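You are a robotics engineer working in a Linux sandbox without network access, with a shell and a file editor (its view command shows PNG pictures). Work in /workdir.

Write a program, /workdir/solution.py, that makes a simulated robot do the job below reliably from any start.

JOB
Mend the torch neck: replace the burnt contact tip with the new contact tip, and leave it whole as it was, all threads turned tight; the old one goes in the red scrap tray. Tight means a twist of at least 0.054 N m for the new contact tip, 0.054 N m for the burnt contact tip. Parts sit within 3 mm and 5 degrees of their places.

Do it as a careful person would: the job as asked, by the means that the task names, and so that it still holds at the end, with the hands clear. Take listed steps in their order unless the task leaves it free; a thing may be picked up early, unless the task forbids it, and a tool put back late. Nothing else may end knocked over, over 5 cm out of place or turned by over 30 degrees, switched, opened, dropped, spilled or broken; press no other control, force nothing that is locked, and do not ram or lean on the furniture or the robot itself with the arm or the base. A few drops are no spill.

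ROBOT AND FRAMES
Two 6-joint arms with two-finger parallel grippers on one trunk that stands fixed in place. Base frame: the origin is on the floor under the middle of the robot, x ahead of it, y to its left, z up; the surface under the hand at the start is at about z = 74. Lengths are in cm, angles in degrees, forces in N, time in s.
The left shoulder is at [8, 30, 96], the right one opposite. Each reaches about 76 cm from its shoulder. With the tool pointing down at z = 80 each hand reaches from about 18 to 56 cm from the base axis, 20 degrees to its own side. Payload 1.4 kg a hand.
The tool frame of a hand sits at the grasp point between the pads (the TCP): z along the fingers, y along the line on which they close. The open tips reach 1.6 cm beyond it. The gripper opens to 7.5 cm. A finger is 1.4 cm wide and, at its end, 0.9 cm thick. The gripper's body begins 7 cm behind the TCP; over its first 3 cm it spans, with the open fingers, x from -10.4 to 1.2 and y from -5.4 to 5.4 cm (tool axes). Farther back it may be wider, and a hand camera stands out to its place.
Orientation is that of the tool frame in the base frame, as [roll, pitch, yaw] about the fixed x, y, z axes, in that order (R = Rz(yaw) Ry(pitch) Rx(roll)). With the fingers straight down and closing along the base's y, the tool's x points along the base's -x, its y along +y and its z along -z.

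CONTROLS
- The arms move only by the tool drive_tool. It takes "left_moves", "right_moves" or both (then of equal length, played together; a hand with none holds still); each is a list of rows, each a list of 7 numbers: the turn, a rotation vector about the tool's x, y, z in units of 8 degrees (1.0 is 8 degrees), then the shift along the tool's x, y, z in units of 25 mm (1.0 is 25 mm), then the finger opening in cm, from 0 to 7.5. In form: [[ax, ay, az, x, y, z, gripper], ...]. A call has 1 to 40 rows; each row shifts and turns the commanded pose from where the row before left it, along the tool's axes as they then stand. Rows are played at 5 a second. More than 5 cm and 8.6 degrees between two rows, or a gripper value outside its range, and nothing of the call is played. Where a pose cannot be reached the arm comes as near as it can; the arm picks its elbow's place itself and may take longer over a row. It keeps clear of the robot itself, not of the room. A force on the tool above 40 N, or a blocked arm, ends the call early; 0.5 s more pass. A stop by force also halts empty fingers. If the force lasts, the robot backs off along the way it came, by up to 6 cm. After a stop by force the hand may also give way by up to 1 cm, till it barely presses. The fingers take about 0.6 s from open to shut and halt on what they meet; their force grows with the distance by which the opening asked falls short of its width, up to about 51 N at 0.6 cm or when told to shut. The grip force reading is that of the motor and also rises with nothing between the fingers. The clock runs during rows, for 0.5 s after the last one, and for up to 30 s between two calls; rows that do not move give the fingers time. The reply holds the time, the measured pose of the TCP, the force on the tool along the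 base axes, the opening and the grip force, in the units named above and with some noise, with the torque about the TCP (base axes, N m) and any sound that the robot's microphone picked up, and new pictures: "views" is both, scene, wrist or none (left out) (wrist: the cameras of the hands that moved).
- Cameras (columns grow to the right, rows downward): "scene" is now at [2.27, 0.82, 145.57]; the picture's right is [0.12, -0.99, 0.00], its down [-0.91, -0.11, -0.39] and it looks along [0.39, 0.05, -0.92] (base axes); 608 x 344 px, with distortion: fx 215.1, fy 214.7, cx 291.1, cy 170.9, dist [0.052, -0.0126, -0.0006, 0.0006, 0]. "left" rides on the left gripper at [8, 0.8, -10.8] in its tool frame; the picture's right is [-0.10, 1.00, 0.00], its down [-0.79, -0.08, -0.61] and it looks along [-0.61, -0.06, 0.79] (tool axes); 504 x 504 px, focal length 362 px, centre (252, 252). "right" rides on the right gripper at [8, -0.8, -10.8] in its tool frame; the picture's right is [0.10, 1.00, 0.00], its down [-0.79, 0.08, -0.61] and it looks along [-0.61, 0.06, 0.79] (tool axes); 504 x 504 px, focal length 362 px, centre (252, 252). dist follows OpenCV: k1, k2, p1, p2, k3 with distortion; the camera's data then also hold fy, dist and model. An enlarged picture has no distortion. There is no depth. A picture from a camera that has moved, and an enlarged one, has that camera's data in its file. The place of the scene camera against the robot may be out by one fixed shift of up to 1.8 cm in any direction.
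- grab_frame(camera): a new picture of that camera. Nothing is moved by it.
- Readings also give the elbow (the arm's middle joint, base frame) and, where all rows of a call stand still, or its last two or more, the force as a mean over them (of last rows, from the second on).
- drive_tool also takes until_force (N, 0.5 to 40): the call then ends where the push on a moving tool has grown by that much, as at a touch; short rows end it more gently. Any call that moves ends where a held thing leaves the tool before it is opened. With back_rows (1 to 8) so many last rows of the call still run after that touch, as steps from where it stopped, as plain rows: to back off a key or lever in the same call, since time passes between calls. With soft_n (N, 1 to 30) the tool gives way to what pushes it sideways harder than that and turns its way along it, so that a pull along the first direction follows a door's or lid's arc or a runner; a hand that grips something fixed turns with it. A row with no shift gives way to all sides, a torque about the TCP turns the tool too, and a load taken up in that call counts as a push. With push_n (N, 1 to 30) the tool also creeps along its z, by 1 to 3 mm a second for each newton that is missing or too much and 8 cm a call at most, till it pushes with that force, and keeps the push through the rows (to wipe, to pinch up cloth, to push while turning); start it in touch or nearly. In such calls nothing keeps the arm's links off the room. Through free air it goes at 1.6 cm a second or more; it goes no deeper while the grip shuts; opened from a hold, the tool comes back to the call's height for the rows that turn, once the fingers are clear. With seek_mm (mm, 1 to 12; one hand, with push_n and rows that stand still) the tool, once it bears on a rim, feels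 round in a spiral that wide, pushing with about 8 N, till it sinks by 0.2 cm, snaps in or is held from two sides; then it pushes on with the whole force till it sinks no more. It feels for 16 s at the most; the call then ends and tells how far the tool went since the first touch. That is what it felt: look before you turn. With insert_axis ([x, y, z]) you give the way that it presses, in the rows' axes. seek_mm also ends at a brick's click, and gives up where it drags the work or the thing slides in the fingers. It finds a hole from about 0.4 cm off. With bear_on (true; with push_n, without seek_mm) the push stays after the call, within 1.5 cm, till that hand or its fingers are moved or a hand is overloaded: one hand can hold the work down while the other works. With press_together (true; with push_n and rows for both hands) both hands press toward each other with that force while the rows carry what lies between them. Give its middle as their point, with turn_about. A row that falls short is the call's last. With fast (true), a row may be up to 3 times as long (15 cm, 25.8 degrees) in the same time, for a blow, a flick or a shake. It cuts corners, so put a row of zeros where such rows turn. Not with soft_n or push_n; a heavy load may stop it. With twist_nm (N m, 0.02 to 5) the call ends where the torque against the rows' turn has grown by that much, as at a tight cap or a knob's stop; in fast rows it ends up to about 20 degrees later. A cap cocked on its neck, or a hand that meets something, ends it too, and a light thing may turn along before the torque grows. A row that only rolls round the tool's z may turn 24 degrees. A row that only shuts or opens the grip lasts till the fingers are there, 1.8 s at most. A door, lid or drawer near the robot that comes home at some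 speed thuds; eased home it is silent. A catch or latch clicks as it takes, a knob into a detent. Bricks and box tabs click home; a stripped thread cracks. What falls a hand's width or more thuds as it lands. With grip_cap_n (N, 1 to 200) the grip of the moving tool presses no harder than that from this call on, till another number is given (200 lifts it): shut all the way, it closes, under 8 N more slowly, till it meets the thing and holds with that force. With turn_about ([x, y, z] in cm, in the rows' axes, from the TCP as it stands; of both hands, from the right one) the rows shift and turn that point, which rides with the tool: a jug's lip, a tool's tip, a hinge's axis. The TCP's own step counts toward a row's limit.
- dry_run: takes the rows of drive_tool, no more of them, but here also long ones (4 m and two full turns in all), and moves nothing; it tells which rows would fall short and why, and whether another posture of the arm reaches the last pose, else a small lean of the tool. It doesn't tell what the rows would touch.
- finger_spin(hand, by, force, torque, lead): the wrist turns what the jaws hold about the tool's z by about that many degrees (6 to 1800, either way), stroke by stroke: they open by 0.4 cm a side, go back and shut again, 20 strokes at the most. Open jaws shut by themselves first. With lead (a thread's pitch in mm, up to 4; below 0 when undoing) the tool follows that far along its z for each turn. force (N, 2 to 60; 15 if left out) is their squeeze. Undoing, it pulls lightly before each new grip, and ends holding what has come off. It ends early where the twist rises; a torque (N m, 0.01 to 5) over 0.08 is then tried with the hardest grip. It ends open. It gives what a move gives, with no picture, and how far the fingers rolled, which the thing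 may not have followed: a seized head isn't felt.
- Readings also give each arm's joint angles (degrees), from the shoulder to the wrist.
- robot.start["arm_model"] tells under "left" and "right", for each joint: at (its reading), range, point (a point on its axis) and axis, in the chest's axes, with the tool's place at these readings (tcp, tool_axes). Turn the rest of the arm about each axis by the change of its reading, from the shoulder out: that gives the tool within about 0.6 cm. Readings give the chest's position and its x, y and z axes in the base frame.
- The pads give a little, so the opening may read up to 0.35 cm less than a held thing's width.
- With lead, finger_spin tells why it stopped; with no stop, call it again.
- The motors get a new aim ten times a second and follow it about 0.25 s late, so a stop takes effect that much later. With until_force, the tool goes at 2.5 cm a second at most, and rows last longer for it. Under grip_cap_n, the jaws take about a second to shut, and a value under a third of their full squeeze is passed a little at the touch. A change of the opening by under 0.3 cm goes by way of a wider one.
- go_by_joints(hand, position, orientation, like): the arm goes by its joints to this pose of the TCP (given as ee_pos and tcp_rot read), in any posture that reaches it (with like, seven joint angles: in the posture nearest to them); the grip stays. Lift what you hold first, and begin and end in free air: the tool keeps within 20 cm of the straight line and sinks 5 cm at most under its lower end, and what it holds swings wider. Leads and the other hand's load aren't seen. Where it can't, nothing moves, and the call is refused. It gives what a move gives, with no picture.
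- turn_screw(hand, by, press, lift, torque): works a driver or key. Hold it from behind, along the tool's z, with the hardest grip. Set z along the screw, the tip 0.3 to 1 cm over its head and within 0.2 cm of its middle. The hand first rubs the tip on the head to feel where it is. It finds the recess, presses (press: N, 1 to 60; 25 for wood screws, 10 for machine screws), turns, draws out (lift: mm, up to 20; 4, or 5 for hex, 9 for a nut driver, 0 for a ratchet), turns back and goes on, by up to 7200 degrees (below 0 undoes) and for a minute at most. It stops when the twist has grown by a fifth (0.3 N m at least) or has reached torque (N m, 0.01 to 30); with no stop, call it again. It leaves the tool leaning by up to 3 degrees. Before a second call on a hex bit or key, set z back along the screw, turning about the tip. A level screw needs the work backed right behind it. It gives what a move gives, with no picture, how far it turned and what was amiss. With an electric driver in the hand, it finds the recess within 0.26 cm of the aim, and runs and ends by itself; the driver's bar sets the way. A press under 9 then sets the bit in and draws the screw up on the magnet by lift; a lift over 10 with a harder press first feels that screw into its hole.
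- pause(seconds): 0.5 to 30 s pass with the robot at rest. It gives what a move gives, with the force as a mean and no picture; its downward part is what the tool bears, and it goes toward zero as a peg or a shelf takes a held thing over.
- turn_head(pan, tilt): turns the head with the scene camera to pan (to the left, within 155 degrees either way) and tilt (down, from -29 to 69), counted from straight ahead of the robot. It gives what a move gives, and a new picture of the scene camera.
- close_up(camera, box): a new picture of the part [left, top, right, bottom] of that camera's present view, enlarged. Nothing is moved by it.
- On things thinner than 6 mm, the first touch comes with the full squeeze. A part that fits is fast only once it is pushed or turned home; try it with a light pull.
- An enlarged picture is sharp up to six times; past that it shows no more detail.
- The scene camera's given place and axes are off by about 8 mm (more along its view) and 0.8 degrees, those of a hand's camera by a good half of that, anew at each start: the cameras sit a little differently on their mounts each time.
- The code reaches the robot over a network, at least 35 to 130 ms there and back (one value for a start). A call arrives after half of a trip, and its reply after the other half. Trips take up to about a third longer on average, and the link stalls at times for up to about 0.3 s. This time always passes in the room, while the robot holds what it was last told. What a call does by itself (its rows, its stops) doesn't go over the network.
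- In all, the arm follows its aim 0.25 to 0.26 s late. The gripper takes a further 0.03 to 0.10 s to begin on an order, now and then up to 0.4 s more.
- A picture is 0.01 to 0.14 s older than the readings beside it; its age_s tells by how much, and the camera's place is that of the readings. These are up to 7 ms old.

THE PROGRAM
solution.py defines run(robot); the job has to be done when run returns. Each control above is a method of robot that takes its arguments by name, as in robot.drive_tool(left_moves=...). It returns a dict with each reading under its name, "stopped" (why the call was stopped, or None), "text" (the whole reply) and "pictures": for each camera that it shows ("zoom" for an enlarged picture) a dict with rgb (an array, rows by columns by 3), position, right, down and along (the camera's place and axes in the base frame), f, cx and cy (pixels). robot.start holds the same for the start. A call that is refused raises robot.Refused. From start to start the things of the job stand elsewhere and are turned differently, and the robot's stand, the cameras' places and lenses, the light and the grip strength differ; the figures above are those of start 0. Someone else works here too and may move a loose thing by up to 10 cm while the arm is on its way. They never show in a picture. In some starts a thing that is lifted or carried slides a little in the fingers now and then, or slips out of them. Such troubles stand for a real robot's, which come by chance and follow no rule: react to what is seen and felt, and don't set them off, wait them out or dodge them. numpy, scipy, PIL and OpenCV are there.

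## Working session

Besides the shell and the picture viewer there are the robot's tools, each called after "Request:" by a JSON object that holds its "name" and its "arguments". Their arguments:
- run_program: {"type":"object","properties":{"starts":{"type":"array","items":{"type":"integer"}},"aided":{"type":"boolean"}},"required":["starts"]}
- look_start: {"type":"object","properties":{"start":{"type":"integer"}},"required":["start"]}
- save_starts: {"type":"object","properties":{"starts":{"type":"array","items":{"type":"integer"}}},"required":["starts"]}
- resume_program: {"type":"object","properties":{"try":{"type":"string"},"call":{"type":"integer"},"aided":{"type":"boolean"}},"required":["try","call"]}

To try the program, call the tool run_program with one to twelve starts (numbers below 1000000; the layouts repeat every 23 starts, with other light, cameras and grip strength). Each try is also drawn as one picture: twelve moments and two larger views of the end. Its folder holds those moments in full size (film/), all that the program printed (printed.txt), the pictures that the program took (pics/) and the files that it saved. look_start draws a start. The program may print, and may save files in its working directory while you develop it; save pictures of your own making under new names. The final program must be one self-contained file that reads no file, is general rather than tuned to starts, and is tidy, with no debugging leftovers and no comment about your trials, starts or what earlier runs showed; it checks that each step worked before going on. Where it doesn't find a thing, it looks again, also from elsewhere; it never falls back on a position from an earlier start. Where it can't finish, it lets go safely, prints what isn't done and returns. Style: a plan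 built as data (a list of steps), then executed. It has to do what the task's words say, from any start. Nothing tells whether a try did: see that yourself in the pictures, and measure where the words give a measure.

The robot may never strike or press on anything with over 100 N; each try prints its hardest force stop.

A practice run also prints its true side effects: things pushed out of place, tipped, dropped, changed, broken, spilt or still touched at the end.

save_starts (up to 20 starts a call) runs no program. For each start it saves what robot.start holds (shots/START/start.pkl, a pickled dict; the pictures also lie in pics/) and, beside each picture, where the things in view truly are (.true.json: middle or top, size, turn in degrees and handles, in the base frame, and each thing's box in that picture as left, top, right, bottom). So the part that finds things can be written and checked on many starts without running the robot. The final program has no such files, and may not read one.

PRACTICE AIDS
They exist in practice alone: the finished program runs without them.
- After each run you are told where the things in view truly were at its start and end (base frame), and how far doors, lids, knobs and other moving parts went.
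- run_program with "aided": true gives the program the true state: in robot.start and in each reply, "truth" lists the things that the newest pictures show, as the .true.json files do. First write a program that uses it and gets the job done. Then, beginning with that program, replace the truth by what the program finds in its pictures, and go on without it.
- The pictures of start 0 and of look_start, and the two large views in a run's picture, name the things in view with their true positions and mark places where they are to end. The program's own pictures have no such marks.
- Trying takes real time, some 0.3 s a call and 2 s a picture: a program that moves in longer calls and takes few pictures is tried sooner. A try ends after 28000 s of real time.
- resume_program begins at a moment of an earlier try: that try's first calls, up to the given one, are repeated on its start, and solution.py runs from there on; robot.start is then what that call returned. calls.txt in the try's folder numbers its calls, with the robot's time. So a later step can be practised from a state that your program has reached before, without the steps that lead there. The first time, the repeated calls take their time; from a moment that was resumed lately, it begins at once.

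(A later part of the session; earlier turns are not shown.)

View /workdir/tmp/m.png

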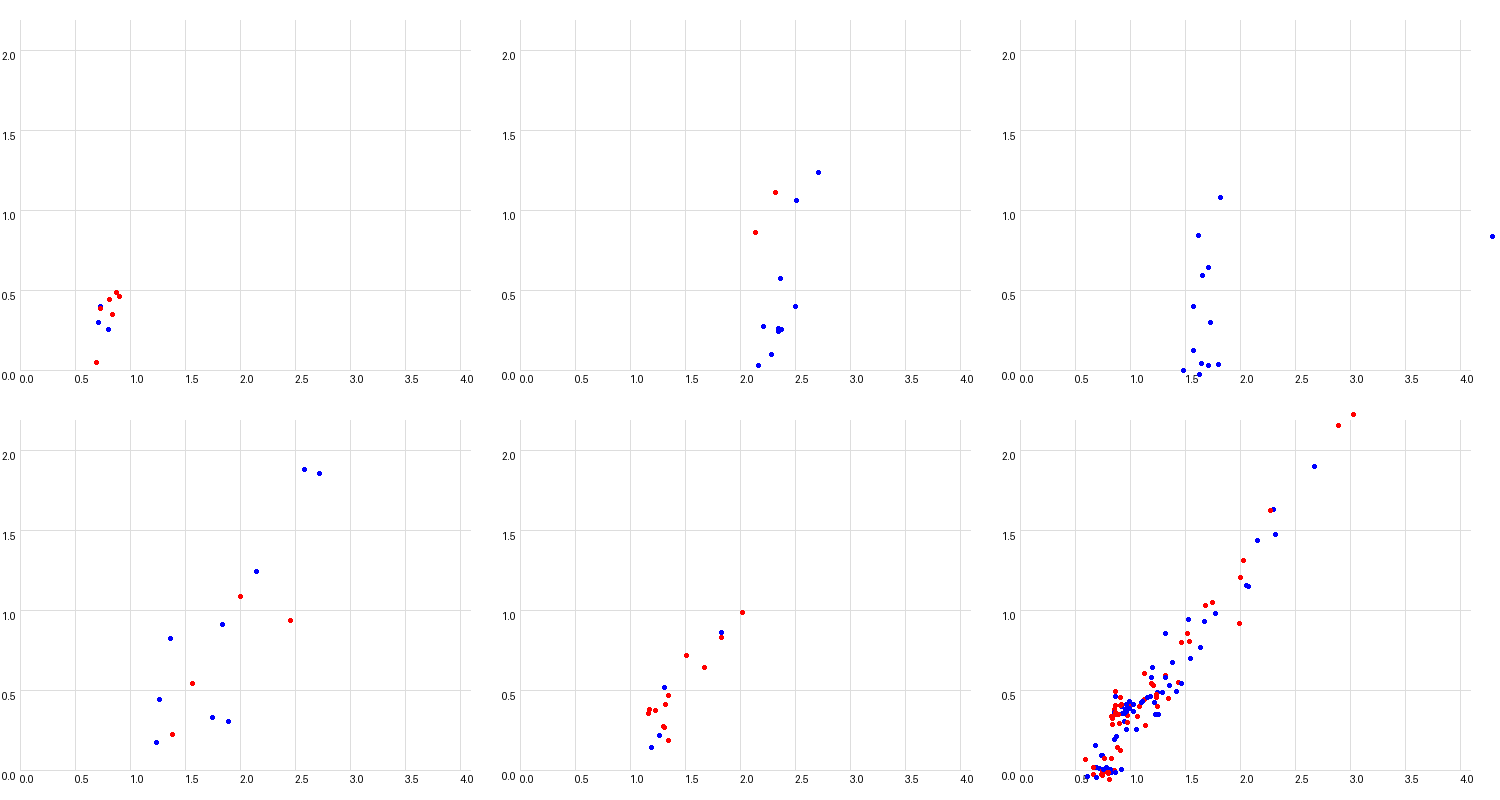

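```bash
cd /workdir && cat tools/build.sh && cat src/a_base.py src/b_arm.py
```

```text
#!/bin/bash
# build.sh file... : dev build with debug hooks
cd /workdir; cat src/a_base.py src/dbg.py src/b_arm.py src/c_fit.py src/d_eye.py "$@" > solution.py; python3 -m py_compile solution.py
import itertools
import math

import cv2
import numpy as np
from scipy.ndimage import gaussian_filter1d
from scipy.optimize import least_squares
from scipy.spatial.transform import Rotation

UP = np.array([0.0, 0.0, 1.0])


class Trouble(Exception):
    """A step did not work out."""


# ---------------------------------------------------------------- geometry

def unit(v):
    return v / np.linalg.norm(v, axis=-1, keepdims=True)


def turn(vector):
    """Rotation matrix of a rotation vector in radians."""
    return cv2.Rodrigues(np.array(vector, float))[0]


def turn_vector(matrix):
    return Rotation.from_matrix(matrix).as_rotvec()


def pose(rotation, position):
    out = np.eye(4)
    out[:3, :3], out[:3, 3] = rotation, position
    return out


def apply(frame, points):
    return np.asarray(points) @ frame[:3, :3].T + frame[:3, 3]


def shifted(frame, shift):
    return pose(frame[:3, :3], frame[:3, 3] + shift)


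def swung(frame, pivot, vector):
    """The frame turned about a point of the room."""
    rotation = turn(vector)
    return pose(rotation @ frame[:3, :3], pivot + rotation @ (frame[:3, 3] - pivot))


def blend(a, b, share):
    rotation = a[:3, :3] @ turn(share * turn_vector(a[:3, :3].T @ b[:3, :3]))
    return pose(rotation, a[:3, 3] + share * (b[:3, 3] - a[:3, 3]))


def heading(yaw):
    return np.array([math.cos(math.radians(yaw)), math.sin(math.radians(yaw)), 0.0])


def tool_pose(point, yaw, lean, held=(0.0, 0.0, 0.0)):
    """Fingers down, leaning toward yaw, with the tool's point `held` at `point`."""
    rotation = turn(UP * math.radians(yaw)) @ turn([0, -math.radians(lean), 0]) @ np.diag([-1.0, 1.0, -1.0])
    return pose(rotation, np.asarray(point) - rotation @ held)


def angle(a, b):
    return math.degrees(math.acos(np.clip(unit(a) @ unit(b), -1, 1)))


def camera_pose(picture):
    axes = np.array([picture["right"], picture["down"], picture["along"]]).T
    return pose(Rotation.from_matrix(axes).as_matrix(), picture["position"])


def pixel(picture, points):
    """Array indices (column, row) of points given in the camera's frame."""
    flat = points[..., :2] / points[..., 2:]
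    k = picture.get("dist", (0, 0))
    r2 = (flat ** 2).sum(-1, keepdims=True)
    flat = flat * (1 + k[0] * r2 + k[1] * r2 ** 2)
    return flat * [picture["f"], picture.get("fy", picture["f"])] + [picture["cx"] - 0.5, picture["cy"] - 0.5]


def ray(picture, pixels):
    """Directions (z = 1) in the camera's frame of pixels of an undistorted picture."""
    flat = (np.asarray(pixels, float) + 0.5 - [picture["cx"], picture["cy"]]) / picture["f"]
    return np.concatenate([flat, np.ones_like(flat[..., :1])], -1)


# ---------------------------------------------------------------- the arm

JOINTS = [0, 1, 3, 4, 5, 6]
FRICTION = np.array([0.4, 1.7, 0.95, 1.1, 1.05, 1.0])    # degrees by which a moving joint trails its aim
SCATTER = np.array([0.12, 0.3, 0.25, 0.2, 0.18, 0.18])   # degrees by which a short move misses
PLAY = np.array([0.17, 0, 0, 0, 0, 0])                   # degrees of backlash to either side
# Errors that are calibrated: joint zeros, sag, camera shift, camera turn.
ERROR_SIZE = np.array([2.0] * 6 + [1.5] * 3 + [0.45] * 3 + [0.5] * 3)


class Arm:
    """One arm: its kinematics, the calibration of its errors, and moves that make up for friction."""

    def __init__(self, robot, side):
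        self.robot, self.side = robot, side
        model = robot.start["arm_model"][side]
        chest = np.array(robot.start["chest position"])
        self.zero = np.array(model["at"])[JOINTS]
        self.limits = np.array(model["range"])[JOINTS]
        self.points = np.array(model["point"])[JOINTS] + chest
        self.axes = unit(np.array(model["axis"])[JOINTS])
        self.home = pose(Rotation.from_matrix(np.array(model["tool_axes"]).T).as_matrix(), model["tcp"] + chest)
        self.mount = np.linalg.inv(self.home) @ camera_pose(robot.start["pictures"][side])
        self.errors = np.zeros(len(ERROR_SIZE))
        self.lag = np.array([FRICTION, FRICTION])
        self.slack = np.zeros(6)
        self.q = self.zero.copy()
        self.aim = None
        self.grip = 7.5
        self.read(robot.start)

    # -- kinematics

    def chain(self, q):
        """Tool pose and Jacobian (per radian) for joint angles."""
        rotation, shift, axes, points = np.eye(3), np.zeros(3), np.empty((6, 3)), np.empty((6, 3))
        for j in range(6):
            axes[j], points[j] = rotation @ self.axes[j], rotation @ self.points[j] + shift
            step = turn(axes[j] * math.radians(q[j] - self.zero[j]))
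            rotation, shift = step @ rotation, points[j] + step @ (shift - points[j])
        tool = pose(rotation, shift) @ self.home
        return tool, np.vstack([np.cross(axes, tool[:3, 3] - points).T, axes.T])

    def invert(self, tool, seed):
        """Joint angles near the seed for a tool pose, or None."""
        q, weight = np.array(seed, float), np.array([1, 1, 1, 20, 20, 20.0])
        for _ in range(30):
            now, jacobian = self.chain(q)
            miss = np.r_[tool[:3, 3] - now[:3, 3], turn_vector(tool[:3, :3] @ now[:3, :3].T)] * weight
            if np.linalg.norm(miss) < 1e-3:
                return q
            jacobian = jacobian * weight[:, None]
            step = np.degrees(np.linalg.solve(jacobian.T @ jacobian + 0.05 * np.eye(6), jacobian.T @ miss))
            q += step * min(1, 20 / np.abs(step).max())
        return None

    def levers(self, q):
        """How much the hand's weight loads the three pitch joints."""
        tool, jacobian = self.chain(q)
        arm = tool[:3, :3] @ [-4.0, 0.0, -11.0]
        return -(jacobian[2] + np.cross(jacobian[3:].T, arm)[:, 2])[1:4] / 30

    def bias(self, q, slack, errors=None):
        """True joint angles less their readings."""
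        errors = self.errors if errors is None else errors
        return errors[:6] + np.r_[0, errors[6:9] * self.levers(q), 0, 0] - slack

    def tool(self, q=None):
        """Where the tool truly is."""
        q = self.q if q is None else q
        return self.chain(q + self.bias(q, self.slack))[0]

    def eye(self, errors=None):
        """The hand camera's true pose in the tool's frame."""
        errors = self.errors if errors is None else errors
        return pose(turn(np.radians(errors[12:15])) @ self.mount[:3, :3], self.mount[:3, 3] + errors[9:12])

    def camera(self):
        return self.tool() @ self.eye()

    def bearing(self, point):
        return math.degrees(math.atan2(point[1] - self.points[0][1], point[0] - self.points[0][0]))

    def seed(self, tool):
        """Joint angles from which the search for a pose converges."""
        bearing = self.bearing(tool[:3, 3])
        yaw = math.degrees(math.atan2(-tool[0, 1], tool[1, 1]))
        roll = (yaw - bearing + 180) % 360 - 180
        return np.array([bearing * self.axes[0][2], 25, 90, 55, 90, roll * self.axes[5][2]])

    def solve(self, tool, seed=None, margin=3.0):
        """Readings at which the tool truly has this pose, well inside the joints' ranges, or None."""
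        true = self.invert(tool, self.seed(tool) if seed is None else seed)
        if true is None:
            return None
        q = true - self.bias(true, self.slack)
        q = true - self.bias(q, self.slack)
        inside = (q > self.limits[:, 0] + margin).all() and (q < self.limits[:, 1] - margin).all()
        return q if inside and q[2] > 26 + 2 * margin else None

    # -- talking to the robot

    def read(self, reply):
        side = self.side
        rough = np.array(reply[side + "_joint angles"])[JOINTS]
        rotation = Rotation.from_euler("xyz", reply[side + "_tcp_rot"], degrees=True).as_matrix()
        fine = self.invert(pose(rotation, reply[side + "_ee_pos"]), rough)
        q = rough if fine is None or np.abs(fine - rough).max() > 1 else fine
        self.slack = np.clip(self.slack + q - self.q, -PLAY, PLAY)
        self.q, self.reply = q, reply
        self.opening = reply[side + "_opening"]
        self.force = np.array(reply[side + "_force"])
        self.moment = np.array(reply[side + "_moment"])

    def anchor(self):
        """Make the commanded pose a known one: the pose that the hand has now."""
        q = np.clip(self.q, self.limits[:, 0] + 1, self.limits[:, 1] - 1)
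        tool = self.chain(q)[0]
        euler = Rotation.from_matrix(tool[:3, :3]).as_euler("xyz", degrees=True)
        self.read(self.robot.go_by_joints(hand=self.side, position=tool[:3, 3].tolist(), orientation=euler.tolist()))
        self.aim = q

    def send(self, aims, grip=None, **options):
        """Play joint aims as rows. Returns why the robot stopped early, or None."""
        if self.aim is None:
            self.anchor()
        grips = np.broadcast_to(self.grip if grip is None else grip, len(aims))
        rows, last = [], self.aim
        for aim, opening in zip(aims, grips):
            aim = np.clip(aim, self.limits[:, 0] + 0.5, self.limits[:, 1] - 0.5)
            for count in itertools.count(1):
                tools = [self.chain(last + (aim - last) * k / count)[0] for k in range(count + 1)]
                steps = [np.linalg.inv(a) @ b for a, b in zip(tools, tools[1:])]
                part = np.array([np.r_[np.degrees(turn_vector(s[:3, :3])) / 8, s[:3, 3] / 2.5, opening] for s in steps])
                if np.linalg.norm(part[:, :3], axis=1).max() < 1.05 and np.linalg.norm(part[:, 3:6], axis=1).max() < 1.9:
                    break
            rows += part.tolist()
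            last = aim
        self.aim, self.grip = last, float(grips[-1])
        for first in range(0, len(rows), 40):
            reply = self.robot.drive_tool(**{self.side + "_moves": rows[first:first + 40]}, **options)
            self.read(reply)
            if reply["stopped"] or "out of reach" in reply["text"]:
                self.aim = None
                return reply["stopped"] or "out of reach"
        return None

    # -- moves

    def led(self, path):
        """Aims that make the joints follow a path of joint angles in spite of their friction."""
        aims, last, way = [], self.q, np.zeros(6)
        for q in path:
            way = np.clip(way + (q - last) / 0.06, -1, 1)
            aims.append(q + way * np.where(way > 0, self.lag[0], self.lag[1]))
            last = q
        return aims

    def follow(self, path, grip=None, **options):
        """Run along a path of joint angles and come to rest at its end."""
        aims = self.led(path)
        return self.send(aims + [aims[-1]] * 2 + [path[-1]], grip, **options)

    def line(self, target, step=1.0, start=None, seed=None):
        """Joint angles along the straight way to a true tool pose, or None."""
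        start = self.tool() if start is None else start
        q = self.q if seed is None else seed
        far = np.linalg.norm(target[:3, 3] - start[:3, 3])
        swing = np.degrees(np.linalg.norm(turn_vector(start[:3, :3].T @ target[:3, :3])))
        count, path = max(1, math.ceil(far / step), math.ceil(swing / 4)), []
        for k in range(1, count + 1):
            q = self.solve(blend(start, target, k / count), q, margin=0.5)
            if q is None:
                return None
            path.append(q)
        return path

    def sweep(self, q, start=None):
        """Joint angles on the direct way between two postures."""
        start = self.q if start is None else start
        far = np.linalg.norm(self.chain(q)[0][:3, 3] - self.chain(start)[0][:3, 3])
        count = max(1, math.ceil(np.abs((q - start) / [4, 4, 5, 5, 5, 7]).max()), math.ceil(far / 2))
        return [start + (q - start) * k / count for k in range(1, count + 1)]

    def slide(self, target, step=1.0, grip=None):
        path = self.line(target, step)
        if path is None:
            raise Trouble("a place is out of the %s arm's reach" % self.side)
        return self.follow(path, grip)

    def miss(self, target, point, tolerance):
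        """How far a point of the tool and the tool's attitude are from a target, in units of
        the tolerance (tool x, tool y, height, tilt, yaw), and how the joints change that."""
        now, jacobian = self.chain(self.q + self.bias(self.q, self.slack))
        across = unit(now[:3, 1] * [1, 1, 0])
        scale = np.zeros((6, 6))
        scale[:3, :3] = np.array([np.cross(UP, across), across, UP]) / np.array(tolerance[:3])[:, None]
        scale[3:, 3:] = np.diag(1 / np.radians([tolerance[3], tolerance[3], tolerance[4]]))
        jacobian[:3] += np.cross(jacobian[3:].T, now[:3, :3] @ point).T
        miss = np.r_[apply(target, point) - apply(now, point), turn_vector(target[:3, :3] @ now[:3, :3].T)]
        return scale @ miss, scale @ jacobian * math.pi / 180

    def nudge(self, miss, jacobian):
        """Move those joints that are likely to leave the least miss, and learn their friction."""
        best, step = np.inf, np.zeros(6)
        for count in range(1, 7):
            for chosen in map(list, itertools.combinations(range(6), count)):
                part = jacobian[:, chosen]
                change = np.linalg.solve(part.T @ part + 0.01 * np.eye(count), part.T @ miss)
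                scatter = np.maximum(SCATTER[chosen], 1.6 * SCATTER[chosen] - np.abs(change))
                cost = ((miss - part @ change) ** 2).sum() + ((part * scatter) ** 2).sum()
                if cost < best:
                    best, step = cost, np.zeros(6)
                    step[chosen] = change
        way = np.sign(step)
        before, goal = self.q, self.q + step + np.abs(way) * (way * PLAY - self.slack)
        aim = goal + way * np.where(way > 0, self.lag[0], self.lag[1])
        self.send([aim] * 3 + [goal])
        for j in np.flatnonzero(way):
            row = int(way[j] < 0)
            trailed = (aim[j] - self.q[j]) * way[j]
            moved = (self.q[j] - before[j]) * way[j] > 0.08
            lag = self.lag[row, j] + (0.4 * (trailed - self.lag[row, j]) if moved else 0.12)
            self.lag[row, j] = np.clip(lag, 0.4 * FRICTION[j], 1.8 * FRICTION[j])

    def settle(self, target, point=(0.0, 0.0, 0.0), tolerance=(0.1, 0.1, 0.15, 1.0, 4.0), tries=10):
        """Nudge the joints till the tool is within the tolerance of a target."""
        for _ in range(tries):
            miss, jacobian = self.miss(target, point, tolerance)
            if np.abs(miss).max() < 1:
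                return True
            self.nudge(miss, jacobian)
        return np.abs(self.miss(target, point, tolerance)[0]).max() < 1

    def fingers(self, opening, rows=5, **options):
        """Set the opening with the arm at rest."""
        if self.aim is None:
            self.anchor()
        return self.send([self.aim] * rows, opening, **options)

    # -- pictures

    def snap(self):
        return self.robot.grab_frame(camera=self.side)["pictures"][self.side]

    def zoom(self, pixels, border=12):
        """An enlarged picture that takes in these pixels of the hand camera's view."""
        size = self.robot.start["pictures"][self.side]["rgb"].shape[0]
        low, high = pixels.min(0), pixels.max(0)
        half = int(np.clip((high - low).max() / 2 + border, size / 12, size / 2))
        x, y = np.clip((low + high) / 2, half, size - half).astype(int).tolist()
        return self.robot.close_up(camera=self.side, box=[x - half, y - half, x + half, y + half])["pictures"]["zoom"]
```

```bash
cd /workdir && cat src/c_fit.py src/d_eye.py src/dbg.py
```

```text
# ---------------------------------------------------------------- seeing turned parts

class Shape:
    """A turned part as (radius, height) outlines: its solid, and the edges and colour that show."""

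    def __init__(self, solid, sides, rings, painted, middle):
        self.solid, self.sides, self.rings = np.array(solid), sides, rings
        self.painted, self.middle = np.array(painted), middle

    def edges(self, origin, axis):
        """Points, tangents and outward marks of the edges that a camera at (0, 0, 0) sees."""
        height = -origin @ axis
        toward = -origin - height * axis
        distance = np.linalg.norm(toward)
        frame = np.array([toward / distance, np.cross(axis, toward / distance), axis])
        points, tangents = [], []
        for (r0, h0), (r1, h1), count in self.sides:
            slope = (r1 - r0) / (h1 - h0)
            cos = np.clip((r0 + slope * (height - h0)) / distance, -1, 1)
            share = (np.arange(count) + 0.5) / count
            for sin in np.sqrt(1 - cos ** 2) * np.array([1, -1]):
                radius = r0 + (r1 - r0) * share
                points.append(np.c_[radius * cos, radius * sin, h0 + (h1 - h0) * share])
                tangents.append(np.tile([slope * cos, slope * sin, 1], (count, 1)))
        for radius, level, count in self.rings:
            phase = (np.arange(count) + 0.5) * 2 * np.pi / count
            points.append(np.c_[radius * np.cos(phase), radius * np.sin(phase), np.full(count, level)])
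            tangents.append(np.c_[-np.sin(phase), np.cos(phase), np.zeros(count)])
        points, tangents = np.vstack(points), np.vstack(tangents)
        along = np.r_[np.arange(0.02, 0.6, 0.04), np.arange(0.6, 8, 0.15)]
        rays = points[:, None] + unit([distance, 0, height] - points)[:, None] * along[:, None]
        wall = np.interp(rays[..., 2], self.solid[:, 1], self.solid[:, 0], left=-1, right=-1)
        seen = ~(np.hypot(rays[..., 0], rays[..., 1]) < wall - 0.006).any(1)
        return origin + points @ frame, tangents @ frame, seen

    def hull(self, origin, axis, outline=None):
        """Circles of points round the part."""
        outline = self.solid if outline is None else outline
        x = unit(np.cross(axis, [0.3, 0.2, 0.9] if abs(axis[2]) < 0.8 else [1.0, 0, 0]))
        phase = np.linspace(0, 2 * np.pi, 24, endpoint=False)[:, None]
        circle = np.cos(phase) * x + np.sin(phase) * np.cross(axis, x)
        return origin + outline[:, 1, None, None] * axis + outline[:, 0, None, None] * circle

    def mask(self, picture, origin, axis, size, offset=(0, 0), outline=None):
        mask = np.zeros(size, np.uint8)
        circles = (pixel(picture, self.hull(origin, axis, self.painted if outline is None else outline)) + offset) * 16
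        for a, b in zip(circles, circles[1:]):
            cv2.fillConvexPoly(mask, cv2.convexHull(np.vstack([a, b]).astype(np.int32)), 1, shift=4)
        return mask


NECK = Shape(solid=[(1.236, -1.6), (1.24, 0), (1.24, 4.383), (0.694, 6.9)],
             sides=[((1.236, -1.45), (1.236, -0.1), 8), ((1.24, 0.1), (1.24, 4.383), 28), ((1.24, 4.383), (0.694, 6.9), 18)],
             rings=[(0.694, 6.9, 40), (0.465, 6.9, 40), (1.24, 0, 40), (1.236, -1.59, 40), (1.24, 1.515, 40)],
             painted=[(1.24, 0), (1.24, 4.383), (0.694, 6.9)], middle=3.5)
NOZZLE = Shape(NECK.solid[1:], NECK.sides[1:], NECK.rings[:3] + NECK.rings[4:], NECK.painted, 3.5)
HOLDER = Shape(solid=[(1.236, -1.6), (1.236, 0), (0.909, 0.001), (0.909, 1.07), (0.69, 1.526), (0.69, 3.17)],
               sides=[((1.236, -1.5), (1.236, -0.1), 14), ((0.909, 0.1), (0.909, 1.07), 10), ((0.909, 1.07), (0.69, 1.526), 3),
                      ((0.69, 1.6), (0.69, 3.1), 16)],
               rings=[(1.236, -1.6, 44), (1.236, 0, 30), (0.909, 0.002, 40), (0.69, 2.29, 30)],
               painted=[(0.909, 0), (0.909, 1.07), (0.69, 1.526), (0.69, 3.17)], middle=1.2)
TIP = Shape(solid=[(0.38, 0), (0.38, 0.799), (0.588, 0.8), (0.588, 2.72), (0.236, 4.2)],
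            sides=[((0.588, 0.9), (0.588, 2.72), 20), ((0.588, 2.72), (0.236, 4.2), 16)],
            rings=[(0.588, 0.8, 48), (0.06, 4.2, 12), (0.236, 4.2, 24)],
            painted=[(0.38, 0), (0.38, 0.799), (0.6, 0.8), (0.6, 2.7), (0.25, 4.2)], middle=2.4)


def balanced(picture):
    """The picture's colours with the cast taken out; most of what is seen is grey."""
    rgb = picture["rgb"].astype(np.float32)
    return rgb / picture.get("cast", 1.0)


def colour_cast(rgb):
    sample = rgb[::3, ::3].reshape(-1, 3).astype(np.float32)
    sample = sample[(sample.mean(1) > 50) & (sample.max(1) < 245)]
    return np.median(sample / sample.mean(1, keepdims=True), 0).astype(np.float32)


def ramp(x, low, high):
    return np.clip((x - low) / (high - low), 0, 1)


def warm(picture, low, high, strength=0.3):
    """How surely each pixel has a warm hue between low and high (0 is red, 1 is yellow)."""
    red, green, blue = cv2.split(cv2.GaussianBlur(balanced(picture), (0, 0), 0.7))
    hue = (green - blue) / np.maximum(red - blue, 1)
    return ramp((red - blue) / (red + 12), strength - 0.1, strength + 0.1) * ramp(hue, low - 0.05, low + 0.05) * ramp(-hue, -high - 0.05, -high + 0.05)


def copper(picture):
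    return warm(picture, 0.15, 0.56)


def brass(picture):
    return warm(picture, 0.55, 0.9)


def match(shape, picture, colour, origin, axis, reach):
    """Shift a part's expected outline onto the colour in the picture. Returns its origin and a score."""
    best, pad = (origin, -1.0), 160
    padded = cv2.copyMakeBorder(colour.astype(np.float32), pad, pad, pad, pad, cv2.BORDER_CONSTANT)
    centre = origin + shape.middle * axis
    for scale in (1.0, 0.93, 1.07):
        place = centre * scale - shape.middle * axis
        outline = pixel(picture, shape.hull(place, axis, shape.painted)).reshape(-1, 2)
        rim = max(2, int(0.2 * shape.painted[:, 0].max() * 2 * picture["f"] / centre[2]))
        corner = np.floor(outline.min(0)).astype(int) - rim - 1
        size = np.ceil(outline.max(0)).astype(int) + rim + 1 - corner
        if centre[2] < 3 or (size >= np.array(padded.shape[::-1])).any():
            continue
        inside = shape.mask(picture, place, axis, size[::-1], -corner)
        around = cv2.dilate(inside, cv2.getStructuringElement(cv2.MORPH_ELLIPSE, (2 * rim + 1,) * 2)) - inside
        score = cv2.matchTemplate(padded, (inside / inside.sum() - 0.8 * around / around.sum()).astype(np.float32), cv2.TM_CCORR)
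        rows, columns = np.indices(score.shape)
        shift = np.stack([columns, rows], -1) - pad - corner
        away = np.linalg.norm(shift, axis=-1) / (reach * picture["f"] / centre[2])
        at = np.unravel_index(np.argmax(np.where(away < 1, score - 0.1 * away ** 2, -9)), score.shape)
        if away[at] < 1 and score[at] > best[1]:
            found = ray(picture, pixel(picture, centre) + shift[at]) * centre[2] * scale
            best = (found - shape.middle * axis, float(score[at]))
    return best


def nearest_edges(image, pixels, normals, reach):
    """Offset along each normal of the likeliest edge, and its strength."""
    along = np.arange(-reach - 3, reach + 3.01, 0.5)
    profile = 0
    for side in (-1.5, 0, 1.5):
        at = (pixels[:, None] + normals[:, None] * along[:, None] + side * (normals[:, None, ::-1] * [1, -1])).astype(np.float32)
        profile = profile + cv2.remap(image, at[..., 0], at[..., 1], cv2.INTER_LINEAR, borderMode=cv2.BORDER_REPLICATE) / 3
    slope = 2 * np.linalg.norm(gaussian_filter1d(profile, max(1.6, reach / 3), axis=1, order=1), axis=2)
    peak = (slope >= np.roll(slope, 1, 1)) & (slope > np.roll(slope, -1, 1)) & (np.abs(along) <= reach)
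    score = np.where(peak, np.sqrt(slope) * np.exp(-0.75 * (along / reach) ** 2), 0)
    rows, at = np.arange(len(pixels)), np.clip(score.argmax(1), 1, len(along) - 2)
    before, top, after = slope[rows, at - 1], slope[rows, at], slope[rows, at + 1]
    offset = along[at] + 0.5 * np.clip(0.5 * (before - after) / np.minimum(before - 2 * top + after, -1e-6), -1, 1)
    return offset, np.where(score.max(1) > 0, top, 0)


class Sighting:
    """A part's pose in a camera's frame, and the share of its edges that were found there."""

    def __init__(self, origin, axis, quality):
        self.origin, self.axis, self.quality = origin, axis, quality

    def moved(self, frame):
        return Sighting(apply(frame, self.origin), frame[:3, :3] @ self.axis, self.quality)

    def at(self, height):
        return self.origin + height * self.axis


def fit_edges(shape, picture, image, origin, axis, expected, doubt, hidden, reaches):
    """Pull a part's edges onto those of the picture; `doubt` (degrees) ties its axis to the expected one."""
    size = np.array(image.shape[1::-1])
    quality = 0.0
    for reach in reaches:
        points, tangents, seen = shape.edges(origin, axis)
        pixels = pixel(picture, points)
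        seen &= (pixels > 4).all(1) & (pixels < size - 5).all(1) & ~hidden(points)
        if seen.sum() < 20:
            return Sighting(origin, axis, 0.0)
        points, tangents, pixels = points[seen], tangents[seen], pixels[seen]
        normals = unit(pixel(picture, points + 1e-3 * tangents) - pixels)[:, ::-1] * [-1, 1]
        offset, strength = nearest_edges(image, pixels, normals, reach)
        trust = np.minimum(1, strength / 5) * (strength > 1.2)
        centre = origin + shape.middle * axis
        push = np.c_[normals, -(normals * points[:, :2]).sum(1) / points[:, 2]] * picture["f"] / points[:, 2:]
        first = unit(np.cross(axis, centre))
        swings = np.array([first, np.cross(axis, first)])
        jacobian = np.c_[push, np.cross(points - centre, push) @ swings.T]
        noise = max(0.45, reach / 5)
        tie = np.diag([0.05, 0.05, 0.05, 0, 0]) + np.diag([0, 0, 0, 1, 1]) * (3 * noise / math.radians(doubt)) ** 2
        wanted = np.r_[0, 0, 0, swings @ np.cross(axis, expected)]
        step = np.zeros(5)
        for spread in (3, 2, 1, 1, 1):
            weight = trust / (1 + ((offset - jacobian @ step) / (noise * spread)) ** 2)
            step = np.linalg.solve(jacobian.T @ (jacobian * weight[:, None]) + tie, jacobian.T @ (weight * offset) + tie @ wanted)
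        axis = turn(step[3:] @ swings) @ axis
        origin = centre + step[:3] - shape.middle * axis
        quality = float(np.mean((strength > 1.2) * np.exp(-0.5 * ((offset - jacobian @ step) / 0.8) ** 2)))
    return Sighting(origin, axis, quality)


def fit(shape, picture, origin, axis, doubt, hidden):
    """The best of several edge fits that start round a guess."""
    red, green, blue = cv2.split(picture["rgb"].astype(np.float32))
    image = np.dstack([(red + green + blue) * 0.233, red - blue, (red + blue) / 2 - green])
    centre = origin + shape.middle * axis
    first = unit(np.cross(axis, centre))
    fits = []
    for scale, tilt, reach in [(1, 0, 5), (1, 0, 18), (1, 1, 10), (1, -1, 10), (0.96, 0, 10), (1.04, 0, 10)]:
        guess = turn(first * math.radians(tilt * min(doubt, 5))) @ axis
        reaches = [r for r in (18, 14, 10, 10, 7, 7, 5, 5, 3, 3, 2.5, 2.5) if r <= reach]
        fits.append(fit_edges(shape, picture, image, centre * scale - shape.middle * guess, guess, axis, doubt, hidden, reaches))
    return max(fits, key=lambda found: found.quality)


# ---------------------------------------------------------------- the hand camera

FINGERTIP = np.array([0.0, 0.1, 1.6])    # in the tool's frame, y counted outward from the pad


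def behind_fingers(arm):
    """A test of which points, in the hand camera's frame, the gripper hides."""
    eye = arm.eye()

    def hidden(points):
        share = np.linspace(0.01, 0.7, 70)[:, None]
        x, y, z = np.moveaxis(apply(eye, points[:, None] * (1 - share)), -1, 0)
        back, out = 1.7 - z, np.abs(y) - arm.opening / 2
        finger = (back > 0) & (out > 0.04) & (out < 0.5 + 0.3 * back) & (x < 0.4 + 0.03 * back) & (x > -0.4 - 1.1 * back)
        body = (z < -5.8) & (x < 1.3) & (np.abs(y) < 5.5)
        return (finger | body).any(1)
    return hidden


def sight(arm, shape, guess, reach, doubt, colour=copper):
    """Find a part within `reach` cm of a guess (both in the hand camera's frame); None if it is not there."""
    view = arm.robot.start["pictures"][arm.side]
    origin = guess.origin
    if reach > 0.8:
        picture = arm.snap()
        arm.cast = picture["cast"] = colour_cast(picture["rgb"])
        origin, score = match(shape, picture, colour(picture), origin, guess.axis, reach)
        if score < 0.3:
            return None
    picture = arm.zoom(pixel(view, shape.hull(origin, guess.axis)).reshape(-1, 2))
    picture["cast"] = arm.cast
    origin, score = match(shape, picture, colour(picture), origin, guess.axis, 0.8)
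    found = fit(shape, picture, origin, guess.axis, doubt, behind_fingers(arm))
    note("sight", arm=arm, picture=picture, found=found, shape=shape, guess=guess, score=score)
    return found if found.quality > 0.5 and score > 0.2 else None


def sight_in_room(arm, shape, guess, reach, doubt, colour=copper):
    found = sight(arm, shape, guess.moved(np.linalg.inv(arm.camera())), reach, doubt, colour)
    return found and found.moved(arm.camera())


def fingertip_pixels(arm):
    """Rays (camera frame) to the ends of the two fingers, or None for one that is not clearly seen."""
    view, rays = arm.robot.start["pictures"][arm.side], []
    to_camera = np.linalg.inv(arm.eye())
    for sign in (-1, 1):
        end = apply(to_camera, FINGERTIP * [1, sign, 1] + [0, sign * arm.opening / 2, 0])
        picture = arm.zoom(pixel(view, end)[None])
        grey = cv2.GaussianBlur(picture["rgb"].astype(np.float32).max(2), (0, 0), 1.0)
        across = unit(pixel(picture, end + 0.1 * to_camera[:3, 1]) - pixel(picture, end))
        outward = np.array([across[1], -across[0]])
        level = (np.percentile(grey[-20:], 8) + np.median(grey[:200])) / 2
        count, labels, stats, _ = cv2.connectedComponentsWithStats((grey < level).astype(np.uint8))
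        low = [k for k in range(1, count) if labels[-1].tolist().count(k) > 20]
        if not low:
            rays.append(None)
            continue
        spots = np.argwhere(labels == max(low, key=lambda k: stats[k, 4]))[:, ::-1]
        height, scale = spots @ outward, picture["f"] / end[2]
        top = np.sort(height)[-3]
        cap = spots[height > top - 0.12 * scale]
        widths = [np.ptp(spots[np.abs(height - top + d * scale) < 1] @ across) / scale for d in (0.1, 0.4, 0.7)]
        rays.append(ray(picture, (cap @ across).mean() * across + top * outward))
        note("finger", arm=arm, picture=picture, ray=rays[-1], sign=sign, widths=widths)
    return rays


def calibrate(arm, sightings, fingertips, neck):
    """Fit the arm's errors to views of the upright neck and of its own fingertips. Returns the neck's place."""
    def misses(x):
        errors, foot = x[:-2], np.r_[x[-2:], neck[2]]
        eye, out = arm.eye(errors), [errors / ERROR_SIZE, (foot - neck)[:2] / 1.5]
        for q, slack, seen, height in sightings:
            found = seen.moved(arm.chain(q + arm.bias(q, slack, errors))[0] @ eye)
            out += [(found.at(height) - foot - height * UP) / 0.08, np.degrees(found.axis[:2]) / 0.3]
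        for end, direction in fingertips:
            end = apply(np.linalg.inv(eye), end)
            out.append((end[:2] - direction[:2] * end[2]) / 0.015)
        return np.concatenate(out)
    result = least_squares(misses, np.r_[arm.errors, neck[:2]], loss="soft_l1", f_scale=2.0, max_nfev=30)
    arm.errors = result.x[:-2]
    note("calibrate", errors=result.x, rest=result.fun[len(result.x):])
    return np.r_[result.x[-2:], neck[2]]


import pickle, atexit
np.set_printoptions(precision=2, suppress=True, linewidth=180)
LOG = []
LOGF = open("log.txt", "w")
def log(*a):
    print(*a, file=LOGF, flush=True)
def dump():
    pickle.dump(LOG, open("log.pkl", "wb"))
def note(kind, **k):
    arm = k.pop("arm", None)
    if arm is not None:
        k.update(side=arm.side, q=arm.q.copy(), slack=arm.slack.copy(), errors=arm.errors.copy(), opening=arm.opening, camera=arm.camera(), eye=arm.eye(), t=arm.reply["t"])
    for n in list(k):
        if isinstance(k[n], Sighting): k[n] = (k[n].origin, k[n].axis, k[n].quality)
        if isinstance(k[n], Shape): k[n] = [a for a, b in globals().items() if b is k[n]][0]
    if "picture" in k:
        k["picture"] = dict(k["picture"]); k["picture"]["rgb"] = cv2.imencode(".png", k["picture"]["rgb"])[1]
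    k["kind"] = kind; k["call"] = CALLS[0]; LOG.append(k)
    if kind == "sight":
        f = Sighting(*k["found"]); w = f.moved(k["camera"]); h = f.moved(k["eye"])
        log(f"#{CALLS[0]} t{k['t']:.0f} sight {k['shape']} q{f.quality:.2f} s{k['score']:.2f} room", w.origin, np.degrees(w.axis[:2]).round(1), "tool", h.origin, np.degrees(h.axis[:2]).round(1))
    elif kind == "calibrate":
        log("calibrate", k["errors"], "rms %.2f" % np.sqrt(np.mean(k["rest"] ** 2)))
    elif kind == "finger":
        log("finger", k["opening"], k["ray"], np.array(k["widths"]))
    else:
        log(f"#{CALLS[0]}", kind, *[f"{a}={b}" for a, b in k.items() if a not in ("kind", "call", "picture", "q", "slack", "errors", "camera", "eye", "side")])
CALLS = [0]
class Spy:
    def __init__(s, robot):
        s._r = robot; s.start = robot.start; s.Refused = robot.Refused
    def __getattr__(s, name):
        f = getattr(s._r, name)
        def g(**k):
            r = f(**k); CALLS[0] += 1
            if name not in ("close_up", "grab_frame"):
                odd = [l for l in r["text"].split("\n") if not l.startswith(("t:", "left_", "right_", "chest", "head", "right joints", "left joints"))]
                LOG.append(dict(kind="call", call=CALLS[0], name=name, args=k, reply={a: b for a, b in r.items() if a not in ("pictures", "text")}))
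                if odd or r["stopped"]: log(f"#{CALLS[0]} !!", name, r["stopped"], odd)
            return r
        return g
def state(arm, tag=""):
    T = arm.tool()
    log(f"#{CALLS[0]} t{arm.reply['t']:.0f} {tag}", T[:3, 3], "lag", (arm.q - arm.aim).round(1) if arm.aim is not None else None, "f", arm.force, "m", arm.moment, "o", arm.opening, arm.reply[arm.side + "_grasp_force"])
def truth(r, name):
    for t in r.get("truth", []):
        if t["name"] == name and "centre" in t: return np.array(t["centre"])
```

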